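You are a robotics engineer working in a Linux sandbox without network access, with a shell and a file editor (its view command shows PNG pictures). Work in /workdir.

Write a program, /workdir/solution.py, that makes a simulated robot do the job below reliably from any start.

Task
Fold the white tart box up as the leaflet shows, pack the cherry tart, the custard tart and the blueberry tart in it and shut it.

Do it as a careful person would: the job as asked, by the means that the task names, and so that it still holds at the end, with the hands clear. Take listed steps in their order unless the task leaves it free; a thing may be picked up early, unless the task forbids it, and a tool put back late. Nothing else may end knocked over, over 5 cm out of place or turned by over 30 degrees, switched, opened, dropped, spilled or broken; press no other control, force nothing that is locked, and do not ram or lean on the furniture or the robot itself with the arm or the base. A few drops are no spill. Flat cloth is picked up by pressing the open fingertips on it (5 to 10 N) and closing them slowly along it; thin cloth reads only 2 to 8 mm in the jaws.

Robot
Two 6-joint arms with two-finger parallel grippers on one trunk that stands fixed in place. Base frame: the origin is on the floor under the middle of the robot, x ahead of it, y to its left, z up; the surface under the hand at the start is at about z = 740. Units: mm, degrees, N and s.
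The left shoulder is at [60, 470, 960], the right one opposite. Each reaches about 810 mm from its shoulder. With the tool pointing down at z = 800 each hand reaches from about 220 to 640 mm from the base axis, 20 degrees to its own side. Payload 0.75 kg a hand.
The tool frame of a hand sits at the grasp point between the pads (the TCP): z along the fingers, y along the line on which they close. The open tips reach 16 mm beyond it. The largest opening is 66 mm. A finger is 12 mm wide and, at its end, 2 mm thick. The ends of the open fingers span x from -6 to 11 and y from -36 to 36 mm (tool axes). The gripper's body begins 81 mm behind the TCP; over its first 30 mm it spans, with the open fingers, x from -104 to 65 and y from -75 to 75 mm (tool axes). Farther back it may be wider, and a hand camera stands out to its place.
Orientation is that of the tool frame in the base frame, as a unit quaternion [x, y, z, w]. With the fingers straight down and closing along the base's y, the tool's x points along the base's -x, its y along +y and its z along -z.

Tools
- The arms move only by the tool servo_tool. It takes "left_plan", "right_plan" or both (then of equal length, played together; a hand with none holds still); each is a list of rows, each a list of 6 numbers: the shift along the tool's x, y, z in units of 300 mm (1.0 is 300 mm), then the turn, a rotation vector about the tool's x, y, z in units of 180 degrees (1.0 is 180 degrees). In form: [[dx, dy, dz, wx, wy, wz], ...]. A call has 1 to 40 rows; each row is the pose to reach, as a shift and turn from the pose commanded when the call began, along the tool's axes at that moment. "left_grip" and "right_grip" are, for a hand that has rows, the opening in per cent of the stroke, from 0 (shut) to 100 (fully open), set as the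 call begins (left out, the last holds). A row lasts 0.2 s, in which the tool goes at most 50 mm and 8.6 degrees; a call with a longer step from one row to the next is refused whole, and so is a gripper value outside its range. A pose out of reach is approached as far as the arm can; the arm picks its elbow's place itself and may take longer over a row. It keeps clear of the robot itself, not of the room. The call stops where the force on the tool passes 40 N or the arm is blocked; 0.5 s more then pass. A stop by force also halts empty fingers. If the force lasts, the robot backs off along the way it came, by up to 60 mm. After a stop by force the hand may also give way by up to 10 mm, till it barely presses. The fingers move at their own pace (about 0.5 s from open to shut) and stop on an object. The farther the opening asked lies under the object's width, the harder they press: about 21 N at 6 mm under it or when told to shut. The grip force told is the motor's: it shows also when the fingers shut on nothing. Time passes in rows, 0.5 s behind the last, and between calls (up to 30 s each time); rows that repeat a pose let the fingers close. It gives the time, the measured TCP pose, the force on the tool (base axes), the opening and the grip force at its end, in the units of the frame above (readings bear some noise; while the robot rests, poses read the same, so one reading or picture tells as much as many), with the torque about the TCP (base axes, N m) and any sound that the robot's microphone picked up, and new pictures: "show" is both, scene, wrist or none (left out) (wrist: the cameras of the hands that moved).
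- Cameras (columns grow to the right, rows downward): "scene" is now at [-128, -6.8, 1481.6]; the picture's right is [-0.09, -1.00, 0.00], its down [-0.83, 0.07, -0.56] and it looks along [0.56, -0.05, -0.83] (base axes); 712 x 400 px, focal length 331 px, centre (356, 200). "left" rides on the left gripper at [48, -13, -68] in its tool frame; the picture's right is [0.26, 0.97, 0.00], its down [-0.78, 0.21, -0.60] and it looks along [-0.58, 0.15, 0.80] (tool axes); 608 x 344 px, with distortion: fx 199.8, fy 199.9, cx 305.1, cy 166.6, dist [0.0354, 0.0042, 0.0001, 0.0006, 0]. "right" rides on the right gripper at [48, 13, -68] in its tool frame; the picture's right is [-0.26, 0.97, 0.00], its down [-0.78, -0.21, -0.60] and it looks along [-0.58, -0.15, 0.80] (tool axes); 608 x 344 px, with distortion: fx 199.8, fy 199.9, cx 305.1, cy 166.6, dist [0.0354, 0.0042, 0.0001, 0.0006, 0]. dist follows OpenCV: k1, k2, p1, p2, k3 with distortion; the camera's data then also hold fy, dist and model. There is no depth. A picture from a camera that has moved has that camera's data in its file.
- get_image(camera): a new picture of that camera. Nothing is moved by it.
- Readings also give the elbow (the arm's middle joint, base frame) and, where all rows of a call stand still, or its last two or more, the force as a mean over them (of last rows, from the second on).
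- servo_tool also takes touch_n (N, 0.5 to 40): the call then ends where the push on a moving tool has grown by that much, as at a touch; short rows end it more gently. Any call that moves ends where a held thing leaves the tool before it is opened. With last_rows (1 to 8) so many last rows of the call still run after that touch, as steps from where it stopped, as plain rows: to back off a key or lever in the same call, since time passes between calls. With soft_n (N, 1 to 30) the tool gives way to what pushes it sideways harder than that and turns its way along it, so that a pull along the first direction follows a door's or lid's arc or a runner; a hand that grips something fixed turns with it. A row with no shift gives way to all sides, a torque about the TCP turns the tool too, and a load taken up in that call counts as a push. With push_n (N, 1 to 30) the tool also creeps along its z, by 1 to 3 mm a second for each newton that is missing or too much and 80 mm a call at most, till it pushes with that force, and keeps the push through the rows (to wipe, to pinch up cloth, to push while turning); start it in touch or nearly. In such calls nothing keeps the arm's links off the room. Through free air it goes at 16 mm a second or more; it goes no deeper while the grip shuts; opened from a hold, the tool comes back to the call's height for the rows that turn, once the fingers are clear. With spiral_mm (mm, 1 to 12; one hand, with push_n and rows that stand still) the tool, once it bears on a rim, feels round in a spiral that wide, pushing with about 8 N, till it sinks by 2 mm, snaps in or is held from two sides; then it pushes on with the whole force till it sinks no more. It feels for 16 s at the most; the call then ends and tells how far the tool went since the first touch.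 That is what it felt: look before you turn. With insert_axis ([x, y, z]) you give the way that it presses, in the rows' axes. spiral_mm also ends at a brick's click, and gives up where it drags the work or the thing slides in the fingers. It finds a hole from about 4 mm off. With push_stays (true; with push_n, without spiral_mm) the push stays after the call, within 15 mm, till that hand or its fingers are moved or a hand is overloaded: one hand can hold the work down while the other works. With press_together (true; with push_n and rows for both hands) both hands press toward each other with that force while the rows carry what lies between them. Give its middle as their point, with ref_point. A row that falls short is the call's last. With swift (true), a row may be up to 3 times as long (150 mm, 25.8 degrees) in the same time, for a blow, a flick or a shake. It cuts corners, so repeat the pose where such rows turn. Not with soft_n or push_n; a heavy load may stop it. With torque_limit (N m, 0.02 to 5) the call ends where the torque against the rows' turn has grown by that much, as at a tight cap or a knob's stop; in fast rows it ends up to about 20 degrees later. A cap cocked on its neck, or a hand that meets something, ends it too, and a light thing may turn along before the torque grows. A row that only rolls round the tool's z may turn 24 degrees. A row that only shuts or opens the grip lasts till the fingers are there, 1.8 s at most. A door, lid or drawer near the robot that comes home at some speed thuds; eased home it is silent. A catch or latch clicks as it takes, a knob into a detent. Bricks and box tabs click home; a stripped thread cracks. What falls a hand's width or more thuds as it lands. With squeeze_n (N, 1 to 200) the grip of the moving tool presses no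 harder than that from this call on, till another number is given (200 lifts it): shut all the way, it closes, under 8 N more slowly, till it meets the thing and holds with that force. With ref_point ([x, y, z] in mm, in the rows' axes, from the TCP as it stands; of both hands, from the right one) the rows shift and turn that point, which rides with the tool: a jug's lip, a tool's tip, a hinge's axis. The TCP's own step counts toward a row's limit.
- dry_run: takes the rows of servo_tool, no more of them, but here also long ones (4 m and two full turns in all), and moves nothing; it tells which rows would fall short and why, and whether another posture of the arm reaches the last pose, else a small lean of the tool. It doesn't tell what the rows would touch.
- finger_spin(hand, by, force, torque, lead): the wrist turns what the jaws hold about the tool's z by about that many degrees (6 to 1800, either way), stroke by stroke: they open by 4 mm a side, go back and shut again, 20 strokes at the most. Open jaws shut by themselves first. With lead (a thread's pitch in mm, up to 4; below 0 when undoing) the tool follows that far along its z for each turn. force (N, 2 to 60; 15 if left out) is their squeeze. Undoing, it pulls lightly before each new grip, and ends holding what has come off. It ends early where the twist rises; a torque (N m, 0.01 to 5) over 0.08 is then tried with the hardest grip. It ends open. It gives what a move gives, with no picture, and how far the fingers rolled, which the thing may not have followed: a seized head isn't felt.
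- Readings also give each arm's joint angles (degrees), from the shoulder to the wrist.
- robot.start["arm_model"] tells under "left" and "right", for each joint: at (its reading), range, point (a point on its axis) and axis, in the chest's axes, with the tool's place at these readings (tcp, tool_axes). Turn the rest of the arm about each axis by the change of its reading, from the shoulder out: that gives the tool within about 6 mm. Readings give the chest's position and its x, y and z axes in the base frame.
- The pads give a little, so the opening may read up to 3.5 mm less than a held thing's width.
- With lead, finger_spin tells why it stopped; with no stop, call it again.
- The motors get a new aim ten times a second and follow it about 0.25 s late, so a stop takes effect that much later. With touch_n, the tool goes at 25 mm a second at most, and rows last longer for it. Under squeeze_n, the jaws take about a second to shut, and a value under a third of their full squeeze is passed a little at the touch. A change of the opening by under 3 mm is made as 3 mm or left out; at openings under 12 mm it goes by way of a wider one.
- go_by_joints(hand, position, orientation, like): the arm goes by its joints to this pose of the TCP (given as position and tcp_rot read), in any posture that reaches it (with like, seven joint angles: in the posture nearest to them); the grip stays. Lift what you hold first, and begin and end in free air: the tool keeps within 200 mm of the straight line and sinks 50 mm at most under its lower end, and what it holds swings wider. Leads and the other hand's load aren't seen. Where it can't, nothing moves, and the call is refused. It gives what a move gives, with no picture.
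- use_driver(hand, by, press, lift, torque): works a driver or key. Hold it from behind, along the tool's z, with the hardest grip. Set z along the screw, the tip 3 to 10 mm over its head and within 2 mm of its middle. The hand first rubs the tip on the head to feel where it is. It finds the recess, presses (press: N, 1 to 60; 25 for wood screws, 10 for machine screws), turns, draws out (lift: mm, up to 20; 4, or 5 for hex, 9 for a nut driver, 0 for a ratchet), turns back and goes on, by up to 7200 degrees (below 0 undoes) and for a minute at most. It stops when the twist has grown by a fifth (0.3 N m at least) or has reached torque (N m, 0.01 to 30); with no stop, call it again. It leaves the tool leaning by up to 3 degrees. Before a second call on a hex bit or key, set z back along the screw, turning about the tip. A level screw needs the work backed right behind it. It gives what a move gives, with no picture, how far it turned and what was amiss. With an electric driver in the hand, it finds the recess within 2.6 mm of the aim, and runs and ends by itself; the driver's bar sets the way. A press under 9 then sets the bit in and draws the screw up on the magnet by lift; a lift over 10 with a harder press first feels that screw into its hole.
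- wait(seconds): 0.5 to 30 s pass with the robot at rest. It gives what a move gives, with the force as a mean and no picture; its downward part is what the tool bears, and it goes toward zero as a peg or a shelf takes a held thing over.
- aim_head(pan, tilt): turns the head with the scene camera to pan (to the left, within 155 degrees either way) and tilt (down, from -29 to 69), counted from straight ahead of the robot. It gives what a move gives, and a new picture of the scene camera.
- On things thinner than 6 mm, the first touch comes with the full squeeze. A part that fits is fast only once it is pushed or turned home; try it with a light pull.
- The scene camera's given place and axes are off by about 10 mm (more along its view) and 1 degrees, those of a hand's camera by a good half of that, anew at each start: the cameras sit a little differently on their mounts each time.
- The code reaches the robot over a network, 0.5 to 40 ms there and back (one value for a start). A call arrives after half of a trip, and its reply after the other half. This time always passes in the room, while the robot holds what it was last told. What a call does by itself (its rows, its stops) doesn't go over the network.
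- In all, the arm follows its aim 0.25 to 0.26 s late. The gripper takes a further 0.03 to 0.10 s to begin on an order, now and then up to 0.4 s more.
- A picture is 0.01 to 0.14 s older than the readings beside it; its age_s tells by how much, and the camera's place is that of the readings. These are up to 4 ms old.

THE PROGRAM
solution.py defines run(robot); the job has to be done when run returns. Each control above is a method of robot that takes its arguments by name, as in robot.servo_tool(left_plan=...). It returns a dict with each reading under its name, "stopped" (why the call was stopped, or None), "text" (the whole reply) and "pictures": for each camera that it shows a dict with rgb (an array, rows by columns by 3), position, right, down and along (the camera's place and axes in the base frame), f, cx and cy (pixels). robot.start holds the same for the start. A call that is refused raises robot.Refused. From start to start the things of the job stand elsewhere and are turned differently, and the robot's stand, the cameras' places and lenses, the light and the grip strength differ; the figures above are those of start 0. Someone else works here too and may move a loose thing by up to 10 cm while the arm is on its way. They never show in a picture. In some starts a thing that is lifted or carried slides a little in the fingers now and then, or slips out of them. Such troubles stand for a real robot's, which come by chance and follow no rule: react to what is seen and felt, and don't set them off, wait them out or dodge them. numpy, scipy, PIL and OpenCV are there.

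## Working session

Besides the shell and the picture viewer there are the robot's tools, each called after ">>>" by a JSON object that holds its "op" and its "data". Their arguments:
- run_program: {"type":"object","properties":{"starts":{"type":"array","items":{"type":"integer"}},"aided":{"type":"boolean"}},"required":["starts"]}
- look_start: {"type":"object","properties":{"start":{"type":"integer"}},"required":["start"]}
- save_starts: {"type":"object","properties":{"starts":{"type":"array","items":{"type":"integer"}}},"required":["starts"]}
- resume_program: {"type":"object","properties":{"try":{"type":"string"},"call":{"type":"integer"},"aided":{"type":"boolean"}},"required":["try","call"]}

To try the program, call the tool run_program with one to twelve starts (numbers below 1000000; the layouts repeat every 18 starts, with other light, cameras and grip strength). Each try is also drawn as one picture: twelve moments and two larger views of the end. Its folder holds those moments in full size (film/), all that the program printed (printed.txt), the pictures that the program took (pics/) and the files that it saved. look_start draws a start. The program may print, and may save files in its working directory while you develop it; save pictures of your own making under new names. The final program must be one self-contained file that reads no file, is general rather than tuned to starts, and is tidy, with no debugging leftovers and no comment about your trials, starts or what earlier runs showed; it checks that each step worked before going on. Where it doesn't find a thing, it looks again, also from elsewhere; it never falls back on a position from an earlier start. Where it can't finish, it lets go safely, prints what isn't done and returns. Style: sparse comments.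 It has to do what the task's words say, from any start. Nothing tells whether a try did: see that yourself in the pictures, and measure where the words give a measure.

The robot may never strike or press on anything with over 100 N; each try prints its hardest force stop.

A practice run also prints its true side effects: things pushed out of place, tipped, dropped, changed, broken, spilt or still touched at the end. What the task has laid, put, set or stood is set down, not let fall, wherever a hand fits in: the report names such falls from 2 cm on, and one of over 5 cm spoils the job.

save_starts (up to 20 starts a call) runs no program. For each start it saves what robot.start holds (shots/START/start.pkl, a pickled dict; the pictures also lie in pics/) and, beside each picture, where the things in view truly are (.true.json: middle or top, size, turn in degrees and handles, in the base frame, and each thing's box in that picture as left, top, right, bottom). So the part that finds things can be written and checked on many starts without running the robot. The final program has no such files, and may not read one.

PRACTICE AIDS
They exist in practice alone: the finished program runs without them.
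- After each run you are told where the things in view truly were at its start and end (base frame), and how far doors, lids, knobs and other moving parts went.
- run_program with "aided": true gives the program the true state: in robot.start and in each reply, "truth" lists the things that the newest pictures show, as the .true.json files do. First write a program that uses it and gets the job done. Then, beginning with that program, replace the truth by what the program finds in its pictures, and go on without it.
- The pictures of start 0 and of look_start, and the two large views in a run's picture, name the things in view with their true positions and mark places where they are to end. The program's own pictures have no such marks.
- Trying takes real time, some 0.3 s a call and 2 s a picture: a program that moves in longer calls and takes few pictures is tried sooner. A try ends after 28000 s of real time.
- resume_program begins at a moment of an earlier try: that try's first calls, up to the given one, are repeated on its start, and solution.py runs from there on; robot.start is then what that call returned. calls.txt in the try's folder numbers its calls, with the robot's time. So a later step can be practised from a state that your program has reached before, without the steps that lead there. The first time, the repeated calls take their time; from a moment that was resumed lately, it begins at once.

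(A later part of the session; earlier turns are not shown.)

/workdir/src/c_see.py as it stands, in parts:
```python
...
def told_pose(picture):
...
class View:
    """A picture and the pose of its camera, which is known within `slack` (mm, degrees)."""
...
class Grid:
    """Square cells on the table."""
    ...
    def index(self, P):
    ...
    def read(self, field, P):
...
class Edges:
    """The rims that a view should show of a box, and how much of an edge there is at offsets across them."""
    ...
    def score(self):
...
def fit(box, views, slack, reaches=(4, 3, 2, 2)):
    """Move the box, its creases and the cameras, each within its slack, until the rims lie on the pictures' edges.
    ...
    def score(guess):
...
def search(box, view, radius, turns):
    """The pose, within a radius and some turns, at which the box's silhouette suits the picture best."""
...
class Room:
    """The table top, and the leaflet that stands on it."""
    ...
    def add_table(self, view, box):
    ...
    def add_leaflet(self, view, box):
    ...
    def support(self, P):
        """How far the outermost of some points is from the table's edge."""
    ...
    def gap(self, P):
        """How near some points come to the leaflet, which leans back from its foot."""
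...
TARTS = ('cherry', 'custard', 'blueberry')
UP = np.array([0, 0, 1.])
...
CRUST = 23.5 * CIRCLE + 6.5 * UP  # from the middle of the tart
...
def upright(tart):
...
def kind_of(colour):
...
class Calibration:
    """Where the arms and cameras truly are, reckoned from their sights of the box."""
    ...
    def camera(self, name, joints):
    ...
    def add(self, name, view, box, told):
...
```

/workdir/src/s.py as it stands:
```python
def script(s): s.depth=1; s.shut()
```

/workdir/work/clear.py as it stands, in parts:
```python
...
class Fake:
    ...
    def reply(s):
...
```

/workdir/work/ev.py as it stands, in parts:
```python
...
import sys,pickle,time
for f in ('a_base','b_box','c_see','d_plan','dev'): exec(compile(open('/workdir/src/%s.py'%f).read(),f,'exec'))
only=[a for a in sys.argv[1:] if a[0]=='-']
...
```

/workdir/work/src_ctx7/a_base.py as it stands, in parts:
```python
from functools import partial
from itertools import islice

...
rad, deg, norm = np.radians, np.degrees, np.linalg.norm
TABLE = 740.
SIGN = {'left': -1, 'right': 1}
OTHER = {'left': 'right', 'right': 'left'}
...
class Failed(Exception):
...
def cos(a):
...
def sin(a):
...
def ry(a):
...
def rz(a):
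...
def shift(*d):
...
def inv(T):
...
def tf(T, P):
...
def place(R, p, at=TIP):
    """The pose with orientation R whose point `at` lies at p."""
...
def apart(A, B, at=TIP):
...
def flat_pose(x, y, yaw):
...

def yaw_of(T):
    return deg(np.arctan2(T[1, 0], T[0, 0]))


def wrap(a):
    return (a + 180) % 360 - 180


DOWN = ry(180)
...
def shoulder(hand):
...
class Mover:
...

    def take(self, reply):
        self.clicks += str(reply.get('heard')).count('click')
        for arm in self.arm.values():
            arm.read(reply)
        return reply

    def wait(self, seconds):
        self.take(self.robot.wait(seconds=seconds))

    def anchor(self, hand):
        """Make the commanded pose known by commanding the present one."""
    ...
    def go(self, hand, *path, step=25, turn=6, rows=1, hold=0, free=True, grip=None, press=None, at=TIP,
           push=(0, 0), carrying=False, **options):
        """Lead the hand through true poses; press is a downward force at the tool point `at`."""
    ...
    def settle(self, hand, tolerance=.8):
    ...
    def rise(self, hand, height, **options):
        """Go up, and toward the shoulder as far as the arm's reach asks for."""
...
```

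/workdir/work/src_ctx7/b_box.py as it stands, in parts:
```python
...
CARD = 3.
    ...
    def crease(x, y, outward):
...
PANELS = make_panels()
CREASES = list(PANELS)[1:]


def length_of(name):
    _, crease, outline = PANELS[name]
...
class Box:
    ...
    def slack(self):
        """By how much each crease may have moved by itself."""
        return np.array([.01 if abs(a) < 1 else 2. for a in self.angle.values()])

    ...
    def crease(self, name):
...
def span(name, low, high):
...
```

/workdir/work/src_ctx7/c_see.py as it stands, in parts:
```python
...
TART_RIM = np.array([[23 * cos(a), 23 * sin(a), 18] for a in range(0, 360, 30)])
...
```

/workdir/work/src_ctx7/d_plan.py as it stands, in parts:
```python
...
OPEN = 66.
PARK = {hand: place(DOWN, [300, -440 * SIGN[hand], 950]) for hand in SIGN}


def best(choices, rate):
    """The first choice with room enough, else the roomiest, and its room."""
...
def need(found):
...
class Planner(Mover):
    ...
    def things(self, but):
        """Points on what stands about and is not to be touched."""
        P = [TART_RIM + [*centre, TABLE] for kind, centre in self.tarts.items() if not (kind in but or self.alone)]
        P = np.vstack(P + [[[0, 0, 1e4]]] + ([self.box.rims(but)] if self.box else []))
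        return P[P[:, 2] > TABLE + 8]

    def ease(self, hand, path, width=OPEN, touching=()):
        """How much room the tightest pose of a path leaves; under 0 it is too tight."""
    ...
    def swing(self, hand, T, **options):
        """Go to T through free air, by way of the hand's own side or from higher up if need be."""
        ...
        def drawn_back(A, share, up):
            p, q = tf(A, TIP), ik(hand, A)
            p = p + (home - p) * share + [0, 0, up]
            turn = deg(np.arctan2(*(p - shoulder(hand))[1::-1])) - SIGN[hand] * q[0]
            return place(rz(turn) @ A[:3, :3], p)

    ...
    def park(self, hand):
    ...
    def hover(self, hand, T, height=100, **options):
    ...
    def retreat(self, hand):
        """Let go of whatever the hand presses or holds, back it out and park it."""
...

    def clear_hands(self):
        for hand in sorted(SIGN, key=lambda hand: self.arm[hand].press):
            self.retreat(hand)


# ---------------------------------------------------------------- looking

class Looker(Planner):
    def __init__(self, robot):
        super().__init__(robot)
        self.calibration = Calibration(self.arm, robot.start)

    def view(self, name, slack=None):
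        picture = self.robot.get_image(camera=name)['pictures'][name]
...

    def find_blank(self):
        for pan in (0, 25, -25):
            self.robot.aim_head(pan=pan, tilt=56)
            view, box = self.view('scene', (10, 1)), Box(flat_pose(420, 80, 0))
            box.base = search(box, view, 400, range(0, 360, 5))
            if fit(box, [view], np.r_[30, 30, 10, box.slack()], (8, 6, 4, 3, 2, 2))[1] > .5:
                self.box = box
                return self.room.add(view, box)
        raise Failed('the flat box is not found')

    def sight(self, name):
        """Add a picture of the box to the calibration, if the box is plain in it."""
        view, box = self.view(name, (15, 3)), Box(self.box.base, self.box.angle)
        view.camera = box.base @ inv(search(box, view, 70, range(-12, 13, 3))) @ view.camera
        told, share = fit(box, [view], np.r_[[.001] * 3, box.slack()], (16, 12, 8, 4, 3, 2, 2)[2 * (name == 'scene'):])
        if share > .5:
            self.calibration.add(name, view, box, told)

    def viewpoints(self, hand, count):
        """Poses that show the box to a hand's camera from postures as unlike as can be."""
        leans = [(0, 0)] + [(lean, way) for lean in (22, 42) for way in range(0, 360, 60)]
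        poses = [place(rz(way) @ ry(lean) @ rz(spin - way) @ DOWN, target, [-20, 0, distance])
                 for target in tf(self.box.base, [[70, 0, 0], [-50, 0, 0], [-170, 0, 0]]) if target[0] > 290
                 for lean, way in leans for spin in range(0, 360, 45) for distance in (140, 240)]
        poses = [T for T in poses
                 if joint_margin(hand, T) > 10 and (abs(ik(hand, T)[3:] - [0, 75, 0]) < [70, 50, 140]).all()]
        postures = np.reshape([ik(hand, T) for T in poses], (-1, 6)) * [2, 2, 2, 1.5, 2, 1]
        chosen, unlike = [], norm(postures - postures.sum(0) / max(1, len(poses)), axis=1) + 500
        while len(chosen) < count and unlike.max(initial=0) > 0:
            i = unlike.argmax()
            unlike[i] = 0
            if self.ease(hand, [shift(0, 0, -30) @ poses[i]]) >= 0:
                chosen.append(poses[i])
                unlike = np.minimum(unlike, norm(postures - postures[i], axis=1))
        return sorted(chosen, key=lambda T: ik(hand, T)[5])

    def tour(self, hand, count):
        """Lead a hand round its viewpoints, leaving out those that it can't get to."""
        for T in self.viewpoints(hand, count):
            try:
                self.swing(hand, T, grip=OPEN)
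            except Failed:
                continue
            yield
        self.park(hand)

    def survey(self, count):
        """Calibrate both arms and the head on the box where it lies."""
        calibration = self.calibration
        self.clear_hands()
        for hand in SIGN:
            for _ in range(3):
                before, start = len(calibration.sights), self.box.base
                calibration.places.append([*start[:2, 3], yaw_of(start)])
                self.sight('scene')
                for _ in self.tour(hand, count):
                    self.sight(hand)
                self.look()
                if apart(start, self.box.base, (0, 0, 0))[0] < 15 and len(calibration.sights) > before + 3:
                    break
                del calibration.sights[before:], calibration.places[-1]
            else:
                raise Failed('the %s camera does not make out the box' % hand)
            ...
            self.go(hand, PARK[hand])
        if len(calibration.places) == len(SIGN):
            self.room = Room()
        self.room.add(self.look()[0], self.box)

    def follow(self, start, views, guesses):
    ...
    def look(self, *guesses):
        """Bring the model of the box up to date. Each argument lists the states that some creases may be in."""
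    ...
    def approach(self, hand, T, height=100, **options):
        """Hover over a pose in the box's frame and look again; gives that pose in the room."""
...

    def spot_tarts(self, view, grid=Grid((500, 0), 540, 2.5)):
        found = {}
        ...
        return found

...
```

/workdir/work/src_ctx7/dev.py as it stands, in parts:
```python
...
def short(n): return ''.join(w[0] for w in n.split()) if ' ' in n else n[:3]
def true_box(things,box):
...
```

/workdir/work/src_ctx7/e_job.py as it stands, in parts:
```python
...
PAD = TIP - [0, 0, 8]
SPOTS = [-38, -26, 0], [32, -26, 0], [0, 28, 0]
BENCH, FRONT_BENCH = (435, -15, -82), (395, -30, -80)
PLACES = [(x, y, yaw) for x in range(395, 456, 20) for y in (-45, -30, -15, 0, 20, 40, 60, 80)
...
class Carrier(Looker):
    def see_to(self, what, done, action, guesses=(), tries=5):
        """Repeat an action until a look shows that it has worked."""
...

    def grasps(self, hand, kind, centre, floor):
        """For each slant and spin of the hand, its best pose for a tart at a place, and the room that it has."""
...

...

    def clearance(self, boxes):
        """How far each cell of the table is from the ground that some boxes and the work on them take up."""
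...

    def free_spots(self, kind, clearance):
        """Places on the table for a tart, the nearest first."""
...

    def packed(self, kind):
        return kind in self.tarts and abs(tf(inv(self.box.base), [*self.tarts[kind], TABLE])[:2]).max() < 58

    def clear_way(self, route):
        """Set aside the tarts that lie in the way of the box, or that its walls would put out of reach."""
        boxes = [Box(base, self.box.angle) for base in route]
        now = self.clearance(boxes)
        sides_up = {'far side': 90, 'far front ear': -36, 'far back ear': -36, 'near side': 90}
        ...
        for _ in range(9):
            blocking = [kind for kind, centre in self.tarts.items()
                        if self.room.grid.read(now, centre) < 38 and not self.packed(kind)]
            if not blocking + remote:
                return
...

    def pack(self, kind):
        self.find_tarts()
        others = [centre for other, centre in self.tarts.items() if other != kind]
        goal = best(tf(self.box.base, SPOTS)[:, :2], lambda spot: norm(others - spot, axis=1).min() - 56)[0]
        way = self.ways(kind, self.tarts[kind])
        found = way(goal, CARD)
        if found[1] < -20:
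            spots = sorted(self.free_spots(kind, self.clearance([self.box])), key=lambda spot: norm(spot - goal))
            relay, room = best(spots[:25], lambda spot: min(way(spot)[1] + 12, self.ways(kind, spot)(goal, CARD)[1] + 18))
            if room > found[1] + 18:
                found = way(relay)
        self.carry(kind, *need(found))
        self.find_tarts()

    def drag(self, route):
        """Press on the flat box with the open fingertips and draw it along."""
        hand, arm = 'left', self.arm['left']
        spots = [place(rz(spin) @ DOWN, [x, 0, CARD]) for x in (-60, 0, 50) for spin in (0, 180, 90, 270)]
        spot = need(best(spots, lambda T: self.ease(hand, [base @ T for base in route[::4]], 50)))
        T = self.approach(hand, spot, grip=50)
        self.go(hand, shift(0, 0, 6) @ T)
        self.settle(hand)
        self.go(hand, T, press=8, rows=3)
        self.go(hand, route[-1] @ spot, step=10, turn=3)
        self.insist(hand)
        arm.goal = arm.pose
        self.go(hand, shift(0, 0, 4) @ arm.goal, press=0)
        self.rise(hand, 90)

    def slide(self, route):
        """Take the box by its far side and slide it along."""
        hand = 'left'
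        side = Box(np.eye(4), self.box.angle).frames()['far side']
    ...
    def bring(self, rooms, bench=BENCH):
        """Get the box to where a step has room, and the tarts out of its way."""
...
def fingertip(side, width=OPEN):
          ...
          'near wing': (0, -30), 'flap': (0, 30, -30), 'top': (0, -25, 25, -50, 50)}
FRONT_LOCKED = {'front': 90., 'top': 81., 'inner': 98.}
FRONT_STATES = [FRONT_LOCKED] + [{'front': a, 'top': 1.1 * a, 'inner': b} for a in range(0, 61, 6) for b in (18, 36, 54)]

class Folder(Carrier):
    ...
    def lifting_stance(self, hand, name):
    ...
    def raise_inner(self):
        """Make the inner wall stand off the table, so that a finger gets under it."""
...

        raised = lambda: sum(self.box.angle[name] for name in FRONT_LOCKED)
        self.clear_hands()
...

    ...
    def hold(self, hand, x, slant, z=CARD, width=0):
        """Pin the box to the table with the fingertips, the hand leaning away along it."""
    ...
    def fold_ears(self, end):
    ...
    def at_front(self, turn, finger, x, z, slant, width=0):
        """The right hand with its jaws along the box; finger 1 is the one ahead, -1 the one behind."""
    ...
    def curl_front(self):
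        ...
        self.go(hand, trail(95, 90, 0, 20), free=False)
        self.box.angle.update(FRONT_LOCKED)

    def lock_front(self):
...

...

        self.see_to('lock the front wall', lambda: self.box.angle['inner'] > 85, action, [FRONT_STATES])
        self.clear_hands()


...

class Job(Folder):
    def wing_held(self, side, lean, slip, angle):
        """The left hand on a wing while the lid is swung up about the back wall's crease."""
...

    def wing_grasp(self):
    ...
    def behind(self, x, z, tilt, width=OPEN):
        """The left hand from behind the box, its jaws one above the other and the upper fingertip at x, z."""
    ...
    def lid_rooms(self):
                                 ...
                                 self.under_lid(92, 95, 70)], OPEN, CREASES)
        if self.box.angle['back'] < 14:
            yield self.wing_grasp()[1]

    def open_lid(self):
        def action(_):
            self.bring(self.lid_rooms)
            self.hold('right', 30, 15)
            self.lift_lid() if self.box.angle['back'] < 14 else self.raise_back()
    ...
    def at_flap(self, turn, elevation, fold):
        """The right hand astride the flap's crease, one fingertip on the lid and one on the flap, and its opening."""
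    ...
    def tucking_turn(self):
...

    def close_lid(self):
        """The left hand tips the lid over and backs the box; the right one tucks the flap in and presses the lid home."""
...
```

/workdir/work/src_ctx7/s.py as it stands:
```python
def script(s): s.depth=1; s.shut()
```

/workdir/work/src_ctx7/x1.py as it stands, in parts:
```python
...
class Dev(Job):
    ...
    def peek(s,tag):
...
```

```bash
cd /workdir; python3 - <<'E'
import re
def sub(path,old,new,count=1):
    s=open(path).read(); assert old in s,old; open(path,'w').write(s.replace(old,new,count))
def between(path,a,b,new):
    s=open(path).read(); i=s.index(a); j=s.index(b,i) if b else len(s); open(path,'w').write(s[:i]+new+s[j:])
A,B,C,D,E=['/workdir/src/%s.py'%n for n in ('a_base','b_box','c_see','d_plan','e_job')]

# --- mover: refusals become failures
sub(A,'''    def take(self, reply):
        self.clicks += str(reply.get('heard')).count('click')
        for arm in self.arm.values():
            arm.read(reply)
        return reply

    def wait(self, seconds):
        self.take(self.robot.wait(seconds=seconds))
''','''    def take(self, reply):
        self.clicks += str(reply.get('heard')).count('click')
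        for arm in self.arm.values():
            arm.read(reply)
        return reply

    def wait(self, seconds):
        self.take(self.robot.wait(seconds=seconds))
''')
# --- box
sub(B,'''        return np.array([.01 if abs(a) < 1 else 2. for a in self.angle.values()])''',
'''        locked = self.angle['inner'] > 85
        return np.array([.01 if abs(a) < 1 or locked and name in LOCKED else 2. for name, a in self.angle.items()])''')
sub(B,'''CREASES = list(PANELS)[1:]
''','''CREASES = list(PANELS)[1:]
LOCKED = {'front': 90., 'top': 81., 'inner': 98., 'near side': 90., 'far side': 90., 'near front ear': 90.,
          'far front ear': 90.}
''')
# --- planner
sub(D,'''        P = [TART_RIM + [*centre, TABLE] for kind, centre in self.tarts.items() if not (kind in but or self.alone)]''',
'''        P = [CRUST + [*centre, TABLE + 11] for kind, centre in self.tarts.items() if not (kind in but or self.alone)]''')
sub(D,'''    def clear_hands(self):
        for hand in sorted(SIGN, key=lambda hand: self.arm[hand].press):
            self.retreat(hand)
''','''    def clear_hands(self):
        for attempt in range(3):
            try:
                for hand in sorted(SIGN, key=lambda hand: self.arm[hand].press):
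                    self.retreat(hand)
                return
            except Stopped as trouble:
                print('clear the hands: %s' % trouble)
        raise Failed('the hands do not come clear')
''')
sub(D,'''        self.calibration = Calibration(self.arm, robot.start)
''','''        self.calibration = Calibration(self.arm, robot.start)
        self.axes, self.unsure = {}, set(TARTS)
''')
between(D,"    def find_blank(self):","    def sight(self",'''    def find_blank(self):
        """Find the flat box, with the hands out of the way; gives the view that shows it."""
        for hand in SIGN:
            self.swing(hand, ASIDE[hand], grip=OPEN)
        for pan in (0, 25, -25):
            self.robot.aim_head(pan=pan, tilt=56)
            view, box = self.view('scene', (10, 1)), Box(flat_pose(420, 80, 0))
            box.base = search(box, view, 400, range(0, 360, 5))
            if fit(box, [view], np.r_[30, 30, 10, box.slack()], (8, 6, 4, 3, 2, 2))[1] > .5:
                self.box = box
                return view
        raise Failed('the flat box is not found')

    def map_room(self, view, box):
        view.camera = self.calibration.camera('scene', told_pose(view.lens))
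        box.base = search(box, view, 60, range(-6, 7, 2))
        self.room = Room()
        self.room.add_table(view, box)
        self.room.add_leaflet(view, box)

    def get_bearings(self):
        for hand in SIGN:
            self.anchor(hand)
        view = self.find_blank()
        blank = Box(self.box.base)
        self.map_room(view, blank)
        self.survey(8)
        self.map_room(view, blank)
        self.find_tarts()

''')
sub(D,'''PARK = {hand: place(DOWN, [300, -440 * SIGN[hand], 950]) for hand in SIGN}
''','''PARK = {hand: place(DOWN, [300, -440 * SIGN[hand], 950]) for hand in SIGN}
ASIDE = {'left': place(rz(50) @ DOWN, [210, 650, 1030]), 'right': PARK['right']}
''')
sub(D,'''    def viewpoints(self, hand, count):
        """Poses that show the box to a hand's camera from postures as unlike as can be."""
''','''    def viewpoints(self, hand, count, targets=None):
        """Poses that show some points, or the box, to a hand's camera from postures as unlike as can be."""
        if targets is None:
            targets = [P for P in tf(self.box.base, [[70, 0, 0], [-50, 0, 0], [-170, 0, 0]]) if P[0] > 290]
''')
sub(D,'''                 for target in tf(self.box.base, [[70, 0, 0], [-50, 0, 0], [-170, 0, 0]]) if target[0] > 290
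                 for lean, way in leans for spin''','''                 for target in targets for lean, way in leans for spin''')
between(D,"    def tour(self","    def survey",'''    def tour(self, hand, count, targets=None):
        """Lead a hand round its viewpoints, leaving out those that it can't get to."""
        for T in self.viewpoints(hand, count, targets):
            try:
                self.swing(hand, T, grip=OPEN)
            except Failed:
                continue
            yield

''')
sub(D,'''                    self.sight(hand)
                self.look()
''','''                    self.sight(hand)
                self.park(hand)
                self.look()
''')
sub(D,'''        if len(calibration.places) == len(SIGN):
            self.room = Room()
        self.room.add(self.look()[0], self.box)
''','''        self.room.add_table(self.look()[0], self.box)
''')
between(D,"    def spot_tarts",None,'''    def note_tarts(self, view, kinds, grid=Grid((500, 0), 540, 2.5)):
        """Take the places of some tarts from a view. One that has fallen over is told by being the one missed."""
        def allowed(spot):
            return (self.room.support(spot) > -45 and self.room.gap([*spot, TABLE]) > 0
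                    and all(norm(spot - centre) > 30 for kind, centre in self.tarts.items() if kind not in kinds))

        found, fallen = {}, []
        for clear, tart, colour in find_tarts(view, grid, allowed):
            if upright(tart) and clear > .2:
                found.setdefault(kind_of(colour), tart)
            elif clear > .3:
                fallen.append(tart)
        for kind in self.unsure & set(self.tarts) - set(found):
            found.update((kind, tart) for tart in fallen[::-1] if norm(tart[:2, 3] - self.tarts[kind]) < 250)
        for kind in set(kinds) & set(found):
            self.tarts[kind], self.axes[kind] = found[kind][:2, 3], found[kind][:3, 2]
            self.unsure = self.unsure - {kind}

    def find_tarts(self):
        """Look where the tarts are, and search from nearer for those whose place is in doubt."""
        self.clear_hands()
        self.note_tarts(self.view('scene'), TARTS)
        last = [[*self.tarts[kind], TABLE] for kind in self.unsure if kind in self.tarts]
        anywhere = [[x, y, TABLE] for x in (350, 550) for y in (-300, 0, 300)]
        for count, targets, hand in [(*search_, hand) for search_ in ((2, last), (6, anywhere)) for hand in SIGN]:
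            if self.unsure:
                for _ in self.tour(hand, count, targets):
                    self.note_tarts(self.view(hand), self.unsure)
                    if not self.unsure:
                        break
                self.park(hand)
        if self.unsure:
            raise Failed('the %s tart is not found' % ' and the '.join(self.unsure))
''')

# --- carrier
between(E,"    def grasps(self","    def clearance",'''    def grasps(self, hand, kind, centre, height, axis=UP):
        """Poses with the pads across a tart's rim, at each slant and spin of the hand, and the room that each has."""
        if abs(axis[2]) > .9:
            turns = [bearing(shoulder(hand)[:2] - centre) + np.array(sorted(range(-90, 91, 15), key=abs))]
        else:
            turns = [[bearing(axis)], [bearing(-axis)]]
        return [best([flat_pose(*centre + 5 * axis[:2], turn) @ place(ry(slant) @ DOWN @ rz(spin), height * UP, PAD)
                      for turn in some], lambda T: self.ease(hand, [shift(0, 0, 68) @ T, T], OPEN - 3, [kind]))
                for some in turns for slant in (8, 16, 24, 33, 42) for spin in (180, 0)]

    def pad_height(self, centre, tilt):
        inside = abs(tf(inv(self.box.base), [*centre, TABLE])[:2]).max() < 80
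        return np.interp(tilt, [11, 34, 66, 97, 180], [13, 21, 22, 26, 9]) + CARD * inside

    def ways(self, kind, start, axis=UP):
        """A function that gives, for a goal, the hand and its two poses to take a tart there, and their room.
        A tart that has fallen over is set down so that it tips back."""
        picks = {hand: self.grasps(hand, kind, start, self.pad_height(start, tilt_of(axis)), axis) for hand in SIGN}
        limit = np.interp(tilt_of(axis), [0, 66, 180], [11, 34, 97])

        def way(goal):
            found, level = [(None, -999)], self.pad_height(goal, 0)
            for hand in [hand for hand in picks if max(room for _, room in picks[hand]) > -27]:
                for (pick, first), (put, second) in product(picks[hand], self.grasps(hand, kind, goal, level)):
                    tilt = tilt_of(put[:3, :3] @ pick[:3, :3].T @ axis)
                    awkward = tilt_of(-pick[:3, 2]) + tilt_of(-put[:3, 2]) + 4 * max(0, tilt + 11 - limit)
                    if tilt < limit:
                        put = shift(0, 0, self.pad_height(goal, tilt) - level) @ put
                        found.append(((hand, pick, put), min(0, first, second) - awkward / 12))
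            return max(found, key=lambda way: way[1])
        return way

    def move_tart(self, kind, choose):
        """Carry a tart by the way that `choose` picks, once a look from close above bears its place out."""
        for _ in range(4):
            start, axis = self.tarts[kind], self.axes[kind]
            hand, pick, put = need(choose(self.ways(kind, start, axis)))
            self.retreat(OTHER[hand])
            self.hover(hand, pick, 75, grip=OPEN, squeeze_n=200)
            self.unsure.add(kind)
            self.note_tarts(self.view(hand), [kind], Grid(start, 140, 2))
            if kind in self.unsure:
                break
            if norm(self.tarts[kind] - start) < 12 and self.axes[kind] @ axis > .95:
                return self.carry(kind, hand, shift(*self.tarts[kind] - start, 0) @ pick, put)
        raise Failed('the %s tart is not where it seemed to be' % kind)

    def carry(self, kind, hand, pick, put):
        """Take a tart softly by its sides and set it down."""
        arm, base = self.arm[hand], self.box.base
        held = lambda: 35 < arm.width < 57
        self.go(hand, shift(0, 0, 26 + 20 * (self.axes[kind][2] < .9)) @ pick)
        self.settle(hand)
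        self.go(hand, pick, step=8)
        self.unsure.add(kind)
        self.go(hand, pick, grip=30, squeeze_n=3, hold=8)
        if not held():
            self.set_down(hand, pick, 0)
            raise Failed('the fingers have missed the %s tart' % kind)
        del self.tarts[kind]
        passing = np.linspace(tf(pick, PAD), tf(put, PAD), 40)
        height = 70 if norm(self.things(())[:, None, :2] - passing[:, :2], axis=2).min() < 45 else 30
        try:
            self.hover(hand, put, height, carrying=True)
            if height > 30:
                self.box.base = self.follow(base, [self.view('scene')], ())[1].base
            if apart(base, self.box.base, (0, 0, 0))[0] > 8:
                self.hover(hand, pick, height, carrying=True)
                put = pick
            if not held():
                raise Failed('the %s tart has slipped out of the fingers' % kind)
            self.set_down(hand, put)
        except Failed as trouble:
            if held() and 'left the tool' not in str(trouble):
                self.hover(hand, pick, height, carrying=True)
                self.set_down(hand, pick)
            raise
        finally:
            self.tarts[kind] = tf(arm.goal, PAD)[:2]

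    def set_down(self, hand, T, above=24):
        if above:
            self.go(hand, shift(0, 0, above) @ T, carrying=True)
            self.settle(hand)
            self.go(hand, T, step=8, carrying=True)
        self.go(hand, T, grip=OPEN - 3, squeeze_n=200, hold=2)
        self.rise(hand, 90)

''')
between(E,"    def packed(self","    def clear_way",'''    def packed(self, kind):
        """Whether a tart stands in the box, by itself and where the wings and the flap come down clear of it."""
        x, y, _ = tf(inv(self.box.base), [*self.tarts[kind], TABLE])
        apart_ = all(norm(self.tarts[kind] - centre) > 45 for other, centre in self.tarts.items() if other != kind)
        return kind not in self.unsure and self.axes[kind][2] > .9 and -62 < x < 49 and abs(y) < 50 and apart_

''')
sub(E,'''            blocking = [kind for kind, centre in self.tarts.items()
                        if self.room.grid.read(now, centre) < 38 and not self.packed(kind)]
''','''            blocking = [kind for kind, centre in self.tarts.items()
                        if (self.room.grid.read(now, centre) < 38 or self.axes[kind][2] < .9) and not self.packed(kind)]
''')
sub(E,'''            self.clear_hands()
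            way = self.ways(kind, self.tarts[kind])
            spots = [spot for clearance in (self.clearance(boxes + later), now)
                     for spot in islice(self.free_spots(kind, clearance), 12)]
            try:
                self.carry(kind, *way(need(best(spots, lambda spot: way(spot)[1] + 8)))[0])
''','''            self.clear_hands()
            try:
                self.set_aside(kind, self.clearance(boxes + later), now)
''')
sub(E,'''    def clear_way(self, route):''','''    def set_aside(self, kind, *clearances):
        def choose(way):
            spots = [spot for clearance in clearances for spot in islice(self.free_spots(kind, clearance), 12)]
            return way(need(best(spots, lambda spot: way(spot)[1] + 8)))

        self.move_tart(kind, choose)

    def clear_way(self, route):''')
between(E,"    def pack(self","    def drag(self",'''    def pack(self, kind):
        """Put a tart in the box, or nearer to it if no hand gets it there in one go."""
        def choose(way):
            others = [centre for other, centre in self.tarts.items() if other != kind]
            goal = best(tf(self.box.base, SPOTS)[:, :2], lambda spot: norm(others - spot, axis=1).min() - 58)[0]
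            found = way(goal)
            if found[1] < -20:
                spots = sorted(self.free_spots(kind, self.clearance([self.box])), key=lambda spot: norm(spot - goal))
                relay, room = best(spots[:25], lambda spot: min(way(spot)[1] + 12, self.ways(kind, spot)(goal)[1] + 18))
                return way(relay) if room > found[1] + 18 else found
            return found

        if self.axes[kind][2] < .9:
            self.set_aside(kind, self.clearance([self.box]))
        else:
            self.move_tart(kind, choose)

    def pack_tarts(self):
        for _ in range(14):
            self.find_tarts()
            left = [kind for kind in TARTS if not self.packed(kind)]
            if not left:
                return
            try:
                self.pack(left[0])
            except Failed as trouble:
                print('pack the %s tart: %s' % (left[0], trouble))
            self.clear_hands()
            self.look()
        raise Failed('could not pack the %s tart' % left[0])

''')
sub(E,"SPOTS = [-38, -26, 0], [32, -26, 0], [0, 28, 0]\n","SPOTS = [[-38, -26, 0], [32, -26, 0], [0, 28, 0]] + [[x, y, 0] for x in (-44, 0, 40) for y in (-38, 0, 38)]\n")
sub(A,"from itertools import islice","from itertools import islice, product")
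sub(A,'''def wrap(a):''','''def bearing(v):
    return deg(np.arctan2(v[1], v[0]))


def tilt_of(axis):
    return deg(np.arccos(np.clip(axis[2], -1, 1)))


def wrap(a):''')
sub(A,'''def yaw_of(T):
    return deg(np.arctan2(T[1, 0], T[0, 0]))


''','')
sub(A,'''def tilt_of(axis):''','''def yaw_of(T):
    return bearing(T[:, 0])


def tilt_of(axis):''')
sub(D,"deg(np.arctan2(*(p - shoulder(hand))[1::-1]))","bearing(p - shoulder(hand))")

# --- lock
sub(E,'''FRONT_LOCKED = {'front': 90., 'top': 81., 'inner': 98.}
FRONT_STATES = [FRONT_LOCKED] + [''','''FRONT = ('front', 'top', 'inner')
FRONT_STATES = [LOCKED] + [''')
sub(E,"for name in FRONT_LOCKED)","for name in FRONT)")
sub(E,"        self.box.angle.update(FRONT_LOCKED)\n","        self.box.angle.update(LOCKED)\n")
sub(E,'''        self.see_to('lock the front wall', lambda: self.box.angle['inner'] > 85, action, [FRONT_STATES])
        self.clear_hands()
''','''        def press(attempt):
            self.hold('right', 86, 20, 55, 66 - 36 * attempt)
            self.go('right', self.arm['right'].goal, press=22 + 4 * attempt, rows=4, hold=3)
            self.clear_hands()

        clicks = self.clicks
        self.see_to('lock the front wall', lambda: self.box.angle['inner'] > 85, action, [FRONT_STATES])
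        self.box.angle.update(LOCKED)
        self.clear_hands()
        self.see_to('press the tabs home', lambda: self.clicks > clicks + 1, press, tries=2)
''')

# --- shut
between(E,"    def close_lid",None,'''    def tip_lid(self):
        """The left hand tips the lid over and stays behind the box, while the right one pins it."""
        under = partial(self.under_lid, width=54)
        self.hold('right', 83, 45, 57, 40)
        self.go('left', self.approach('left', inv(self.box.base) @ self.behind(-300, 110, 75), 200, grip=54))
        self.go('left', under(150, 36, 75), under(135, 42, 75), under(100, 55, 72), under(92, 70, 70),
                under(92, 90, 70), step=8)
        self.go('left', *[self.behind(-92 + 54 * cos(t), 44 + 54 * sin(t), t, 54) for t in (70, 60, 50, 40)], step=3)
        self.box.angle.update({'back': 90., 'lid': 56., 'near back ear': 90., 'far back ear': 90.})
        T = self.arm['right'].goal
        self.go('right', shift(0, 0, 4) @ T, press=0, rows=2)
        self.go('right', T @ shift(0, 0, -30), shift(0, 0, -25) @ T @ shift(0, 0, -90))
        self.rise('right', 190)
        self.look(span('lid', 40, 76), span('flap', 20, 80))

    def tuck_flap(self, turn):
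        """The right hand bends the flap in and brings the lid down until the flap is behind the inner wall."""
        hand, fold = 'right', min(self.box.angle['flap'], 62)
        self.swing(hand, self.at_flap(turn, 42, fold)[0], grip=62)
        self.settle(hand, 1.5)
        for state in ((30, 62), (25, 80), (22, 97), (21, 118), (17, 118), (12, 112)):
            T, width = self.at_flap(turn, *state)
            self.go(hand, T, grip=width, step=5, turn=4, rows=3, free=False)
        # Were the jaws opened first, the lid would rise and let the flap out.
        self.go(hand, self.at_front(turn, 1, 51, 82, 35, width), self.at_front(turn, 1, 51, 75, 20, width), free=False)
        self.go(hand, self.at_front(turn, 1, 51, 73, 20, 56), grip=56, rows=4, free=False)
        self.box.angle.update(back=88., lid=85., flap=92.)

    def close_lid(self, attempt):
        self.bring(lambda: chain_(self.lid_rooms(), [self.tucking_turn()[1]]))
        turn = need(self.tucking_turn())
        self.tip_lid()
        self.tuck_flap(turn)
        self.look(TUCKED_OR_NOT)
        self.peek('tucked')
        if self.box.angle['flap'] > 75 or attempt > 1:
            self.go('right', self.at_front(turn, 1, 51, 60, 20, 56), step=4, free=False)
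            self.go('right', self.at_front(turn, 1, 51, 55, 20, 56), press=8, at=fingertip(-np.sign(turn), 56), rows=4)
            self.wait(10)
            self.box.angle.update(SHUT)
            self.go('left', self.arm['left'].goal @ shift(0, 0, -60), step=10)
            self.go('right', self.at_front(turn, 1, 51, 62, 20, 56), press=0, rows=3)
        self.rise('right', 110 if self.box.angle['flap'] > 75 else 200)
        self.clear_hands()
        self.wait(5)

    def is_shut(self):
        angle = self.box.angle
        return angle['back'] + angle['lid'] > 175 and min(angle['flap'], angle['near wing'], angle['far wing']) > 70

    def do(self):
        self.get_bearings()
        self.crease('far side', 154, 5, 84)
        self.bring(lambda: (self.lifting_stance(*work)[0][1] for work in (('right', 'top'), ('left', 'near side'))))
        self.survey(6)
        self.crease('near side', 154, 5, 84)
        self.raise_inner()
        self.fold_ears('front')
        self.lock_front()
        self.fold_ears('back')
        for wing in ('far wing', 'near wing'):
            self.crease(wing, 154, 5, 88)
        self.crease('flap', 120, 0, 50)
        self.open_lid()
        self.pack_tarts()
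        self.see_to('shut the lid', self.is_shut, self.close_lid, LID_STATES, 4)
''')
sub(E,"class Job(Folder):\n",'''SHUT = {'back': 88., 'lid': 93., 'flap': 86.}
TUCKED_OR_NOT = [{'lid': lid, 'flap': flap} for lid in (77, 81, 85, 89) for flap in (92, 64, 52, 40, 25, 10)]
LID_STATES = [[{**SHUT, 'lid': lid, 'flap': flap} for lid in (93, 89, 85, 81) for flap in (86, 50, 25, 0)]
              + [{'back': back, 'lid': lid, 'flap': 56} for back in range(34, 63, 4) for lid in range(0, 65, 6)],
              span('near wing', 0, 40) + [{'near wing': 91}], span('far wing', 0, 40) + [{'far wing': 91}]]


class Job(Folder):
''')
sub(E,"        self.bring(lambda: chain_(self.lid_rooms(), [self.tucking_turn()[1]]))\n","        self.bring(self.lid_rooms)\n")
sub(E,'''        if self.box.angle['back'] < 14:
            yield self.wing_grasp()[1]
''','''        yield self.wing_grasp()[1] if self.box.angle['back'] < 14 else self.tucking_turn()[1]
''')
E
cat > work/g7.py <<'E'
import sys,pickle,time
for f in ('a_base','b_box','c_see','d_plan','e_job','dev'): exec(compile(open('/workdir/src/%s.py'%f).read(),f,'exec'))
def test(d,i,prior,g):
    L=pickle.load(open('runs/%s/log.pkl'%d,'rb')); r=L[i]; k=[k for k in range(i+1) if 'box' in L[k]][-1]; cam=[e['camera'] for e in L if 'camera' in e and 'scene' in e['pictures']][-1]
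    lk=Looker.__new__(Looker); lk.box=Box(*L[k]['box']); lk.box.angle.update(LOCKED); lk.box.angle.update(prior)
    t=Box(np.eye(4)); true_box(r['truth'],t); t0=time.time()
    v=[View(r['pictures']['scene'],cam,(.5,.04))]
    sc=sorted([(round(Edges(v[0],Box(lk.box.base,{**lk.box.angle,**x}),1).score()),list(x.values())) for x in g[0]])[::-1]
    sh,b=lk.follow(lk.box.base,v,g)
    print(d,i,'sh%.2f'%sh,*['%s=%.0f/%.0f'%(short(n),b.angle[n],t.angle[n]) for n in ('back','lid','flap','near wing','far wing')],'t%.1f'%(time.time()-t0),sc[:2],[x for x in sc if (x[1][-1]>75)!=(sc[0][1][-1]>75)][:1])
for d,i in (('060_start8',847),('060_start2',889),('060_start7',934),('061_start8',54)): test(d,i,SHUT,LID_STATES)
for d,i in (('060_start8',833),('060_start8',835),('060_start2',875),('060_start7',920),('061_start8',37),('061_start8',39)): test(d,i,dict(back=88.,lid=85.,flap=92.),[TUCKED_OR_NOT])
E
OMP_NUM_THREADS=1 python3 work/g7.py
```

```text
060_start8 847 sh0.73 bac=46/49 lid=52/50 fla=56/53 nw=91/89 fw=92/93 t1.5 [(101, [50, 48, 56]), (100, [46, 54, 56])] [(57, [88.0, 93, 86])]
060_start2 889 sh0.78 bac=48/50 lid=56/54 fla=54/45 nw=89/88 fw=91/92 t1.6 [(39, [38, 60, 56]), (25, [42, 60, 56])] [(-19, [88.0, 93, 86])]
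060_start7 934 sh0.56 bac=80/82 lid=98/0 fla=54/2 nw=91/90 fw=6/0 t1.5 [(-19, [88.0, 85, 86]), (-20, [88.0, 89, 86])] [(-36, [62, 60, 56])]
061_start8 54 sh0.89 bac=84/88 lid=96/0 fla=86/85 nw=91/0 fw=46/0 t1.6 [(144, [88.0, 93, 86]), (134, [88.0, 93, 50])] [(134, [88.0, 93, 50])]
060_start8 833 sh0.91 bac=87/90 lid=79/77 fla=62/63 nw=91/89 fw=91/93 t0.4 [(87, [81, 52]), (80, [81, 40])] [(61, [81, 92])]
060_start8 835 sh0.93 bac=88/90 lid=87/84 fla=54/55 nw=91/89 fw=91/93 t0.4 [(90, [89, 40]), (89, [85, 52])] [(64, [85, 92])]
060_start2 875 sh0.84 bac=86/87 lid=81/80 fla=43/44 nw=89/88 fw=90/92 t0.4 [(86, [77, 52]), (81, [77, 40])] [(57, [81, 92])]
060_start7 920 sh0.67 bac=87/88 lid=81/80 fla=11/12 nw=90/90 fw=92/94 t0.4 [(62, [81, 10]), (62, [77, 25])] [(41, [81, 92])]
061_start8 37 sh0.87 bac=85/87 lid=86/85 fla=92/92 nw=91/89 fw=91/93 t0.4 [(96, [85, 92]), (96, [81, 92])] [(88, [85, 64])]
061_start8 39 sh0.90 bac=85/87 lid=89/87 fla=69/91 nw=91/89 fw=91/93 t0.4 [(107, [89, 64]), (103, [85, 92])] [(103, [85, 92])]
```

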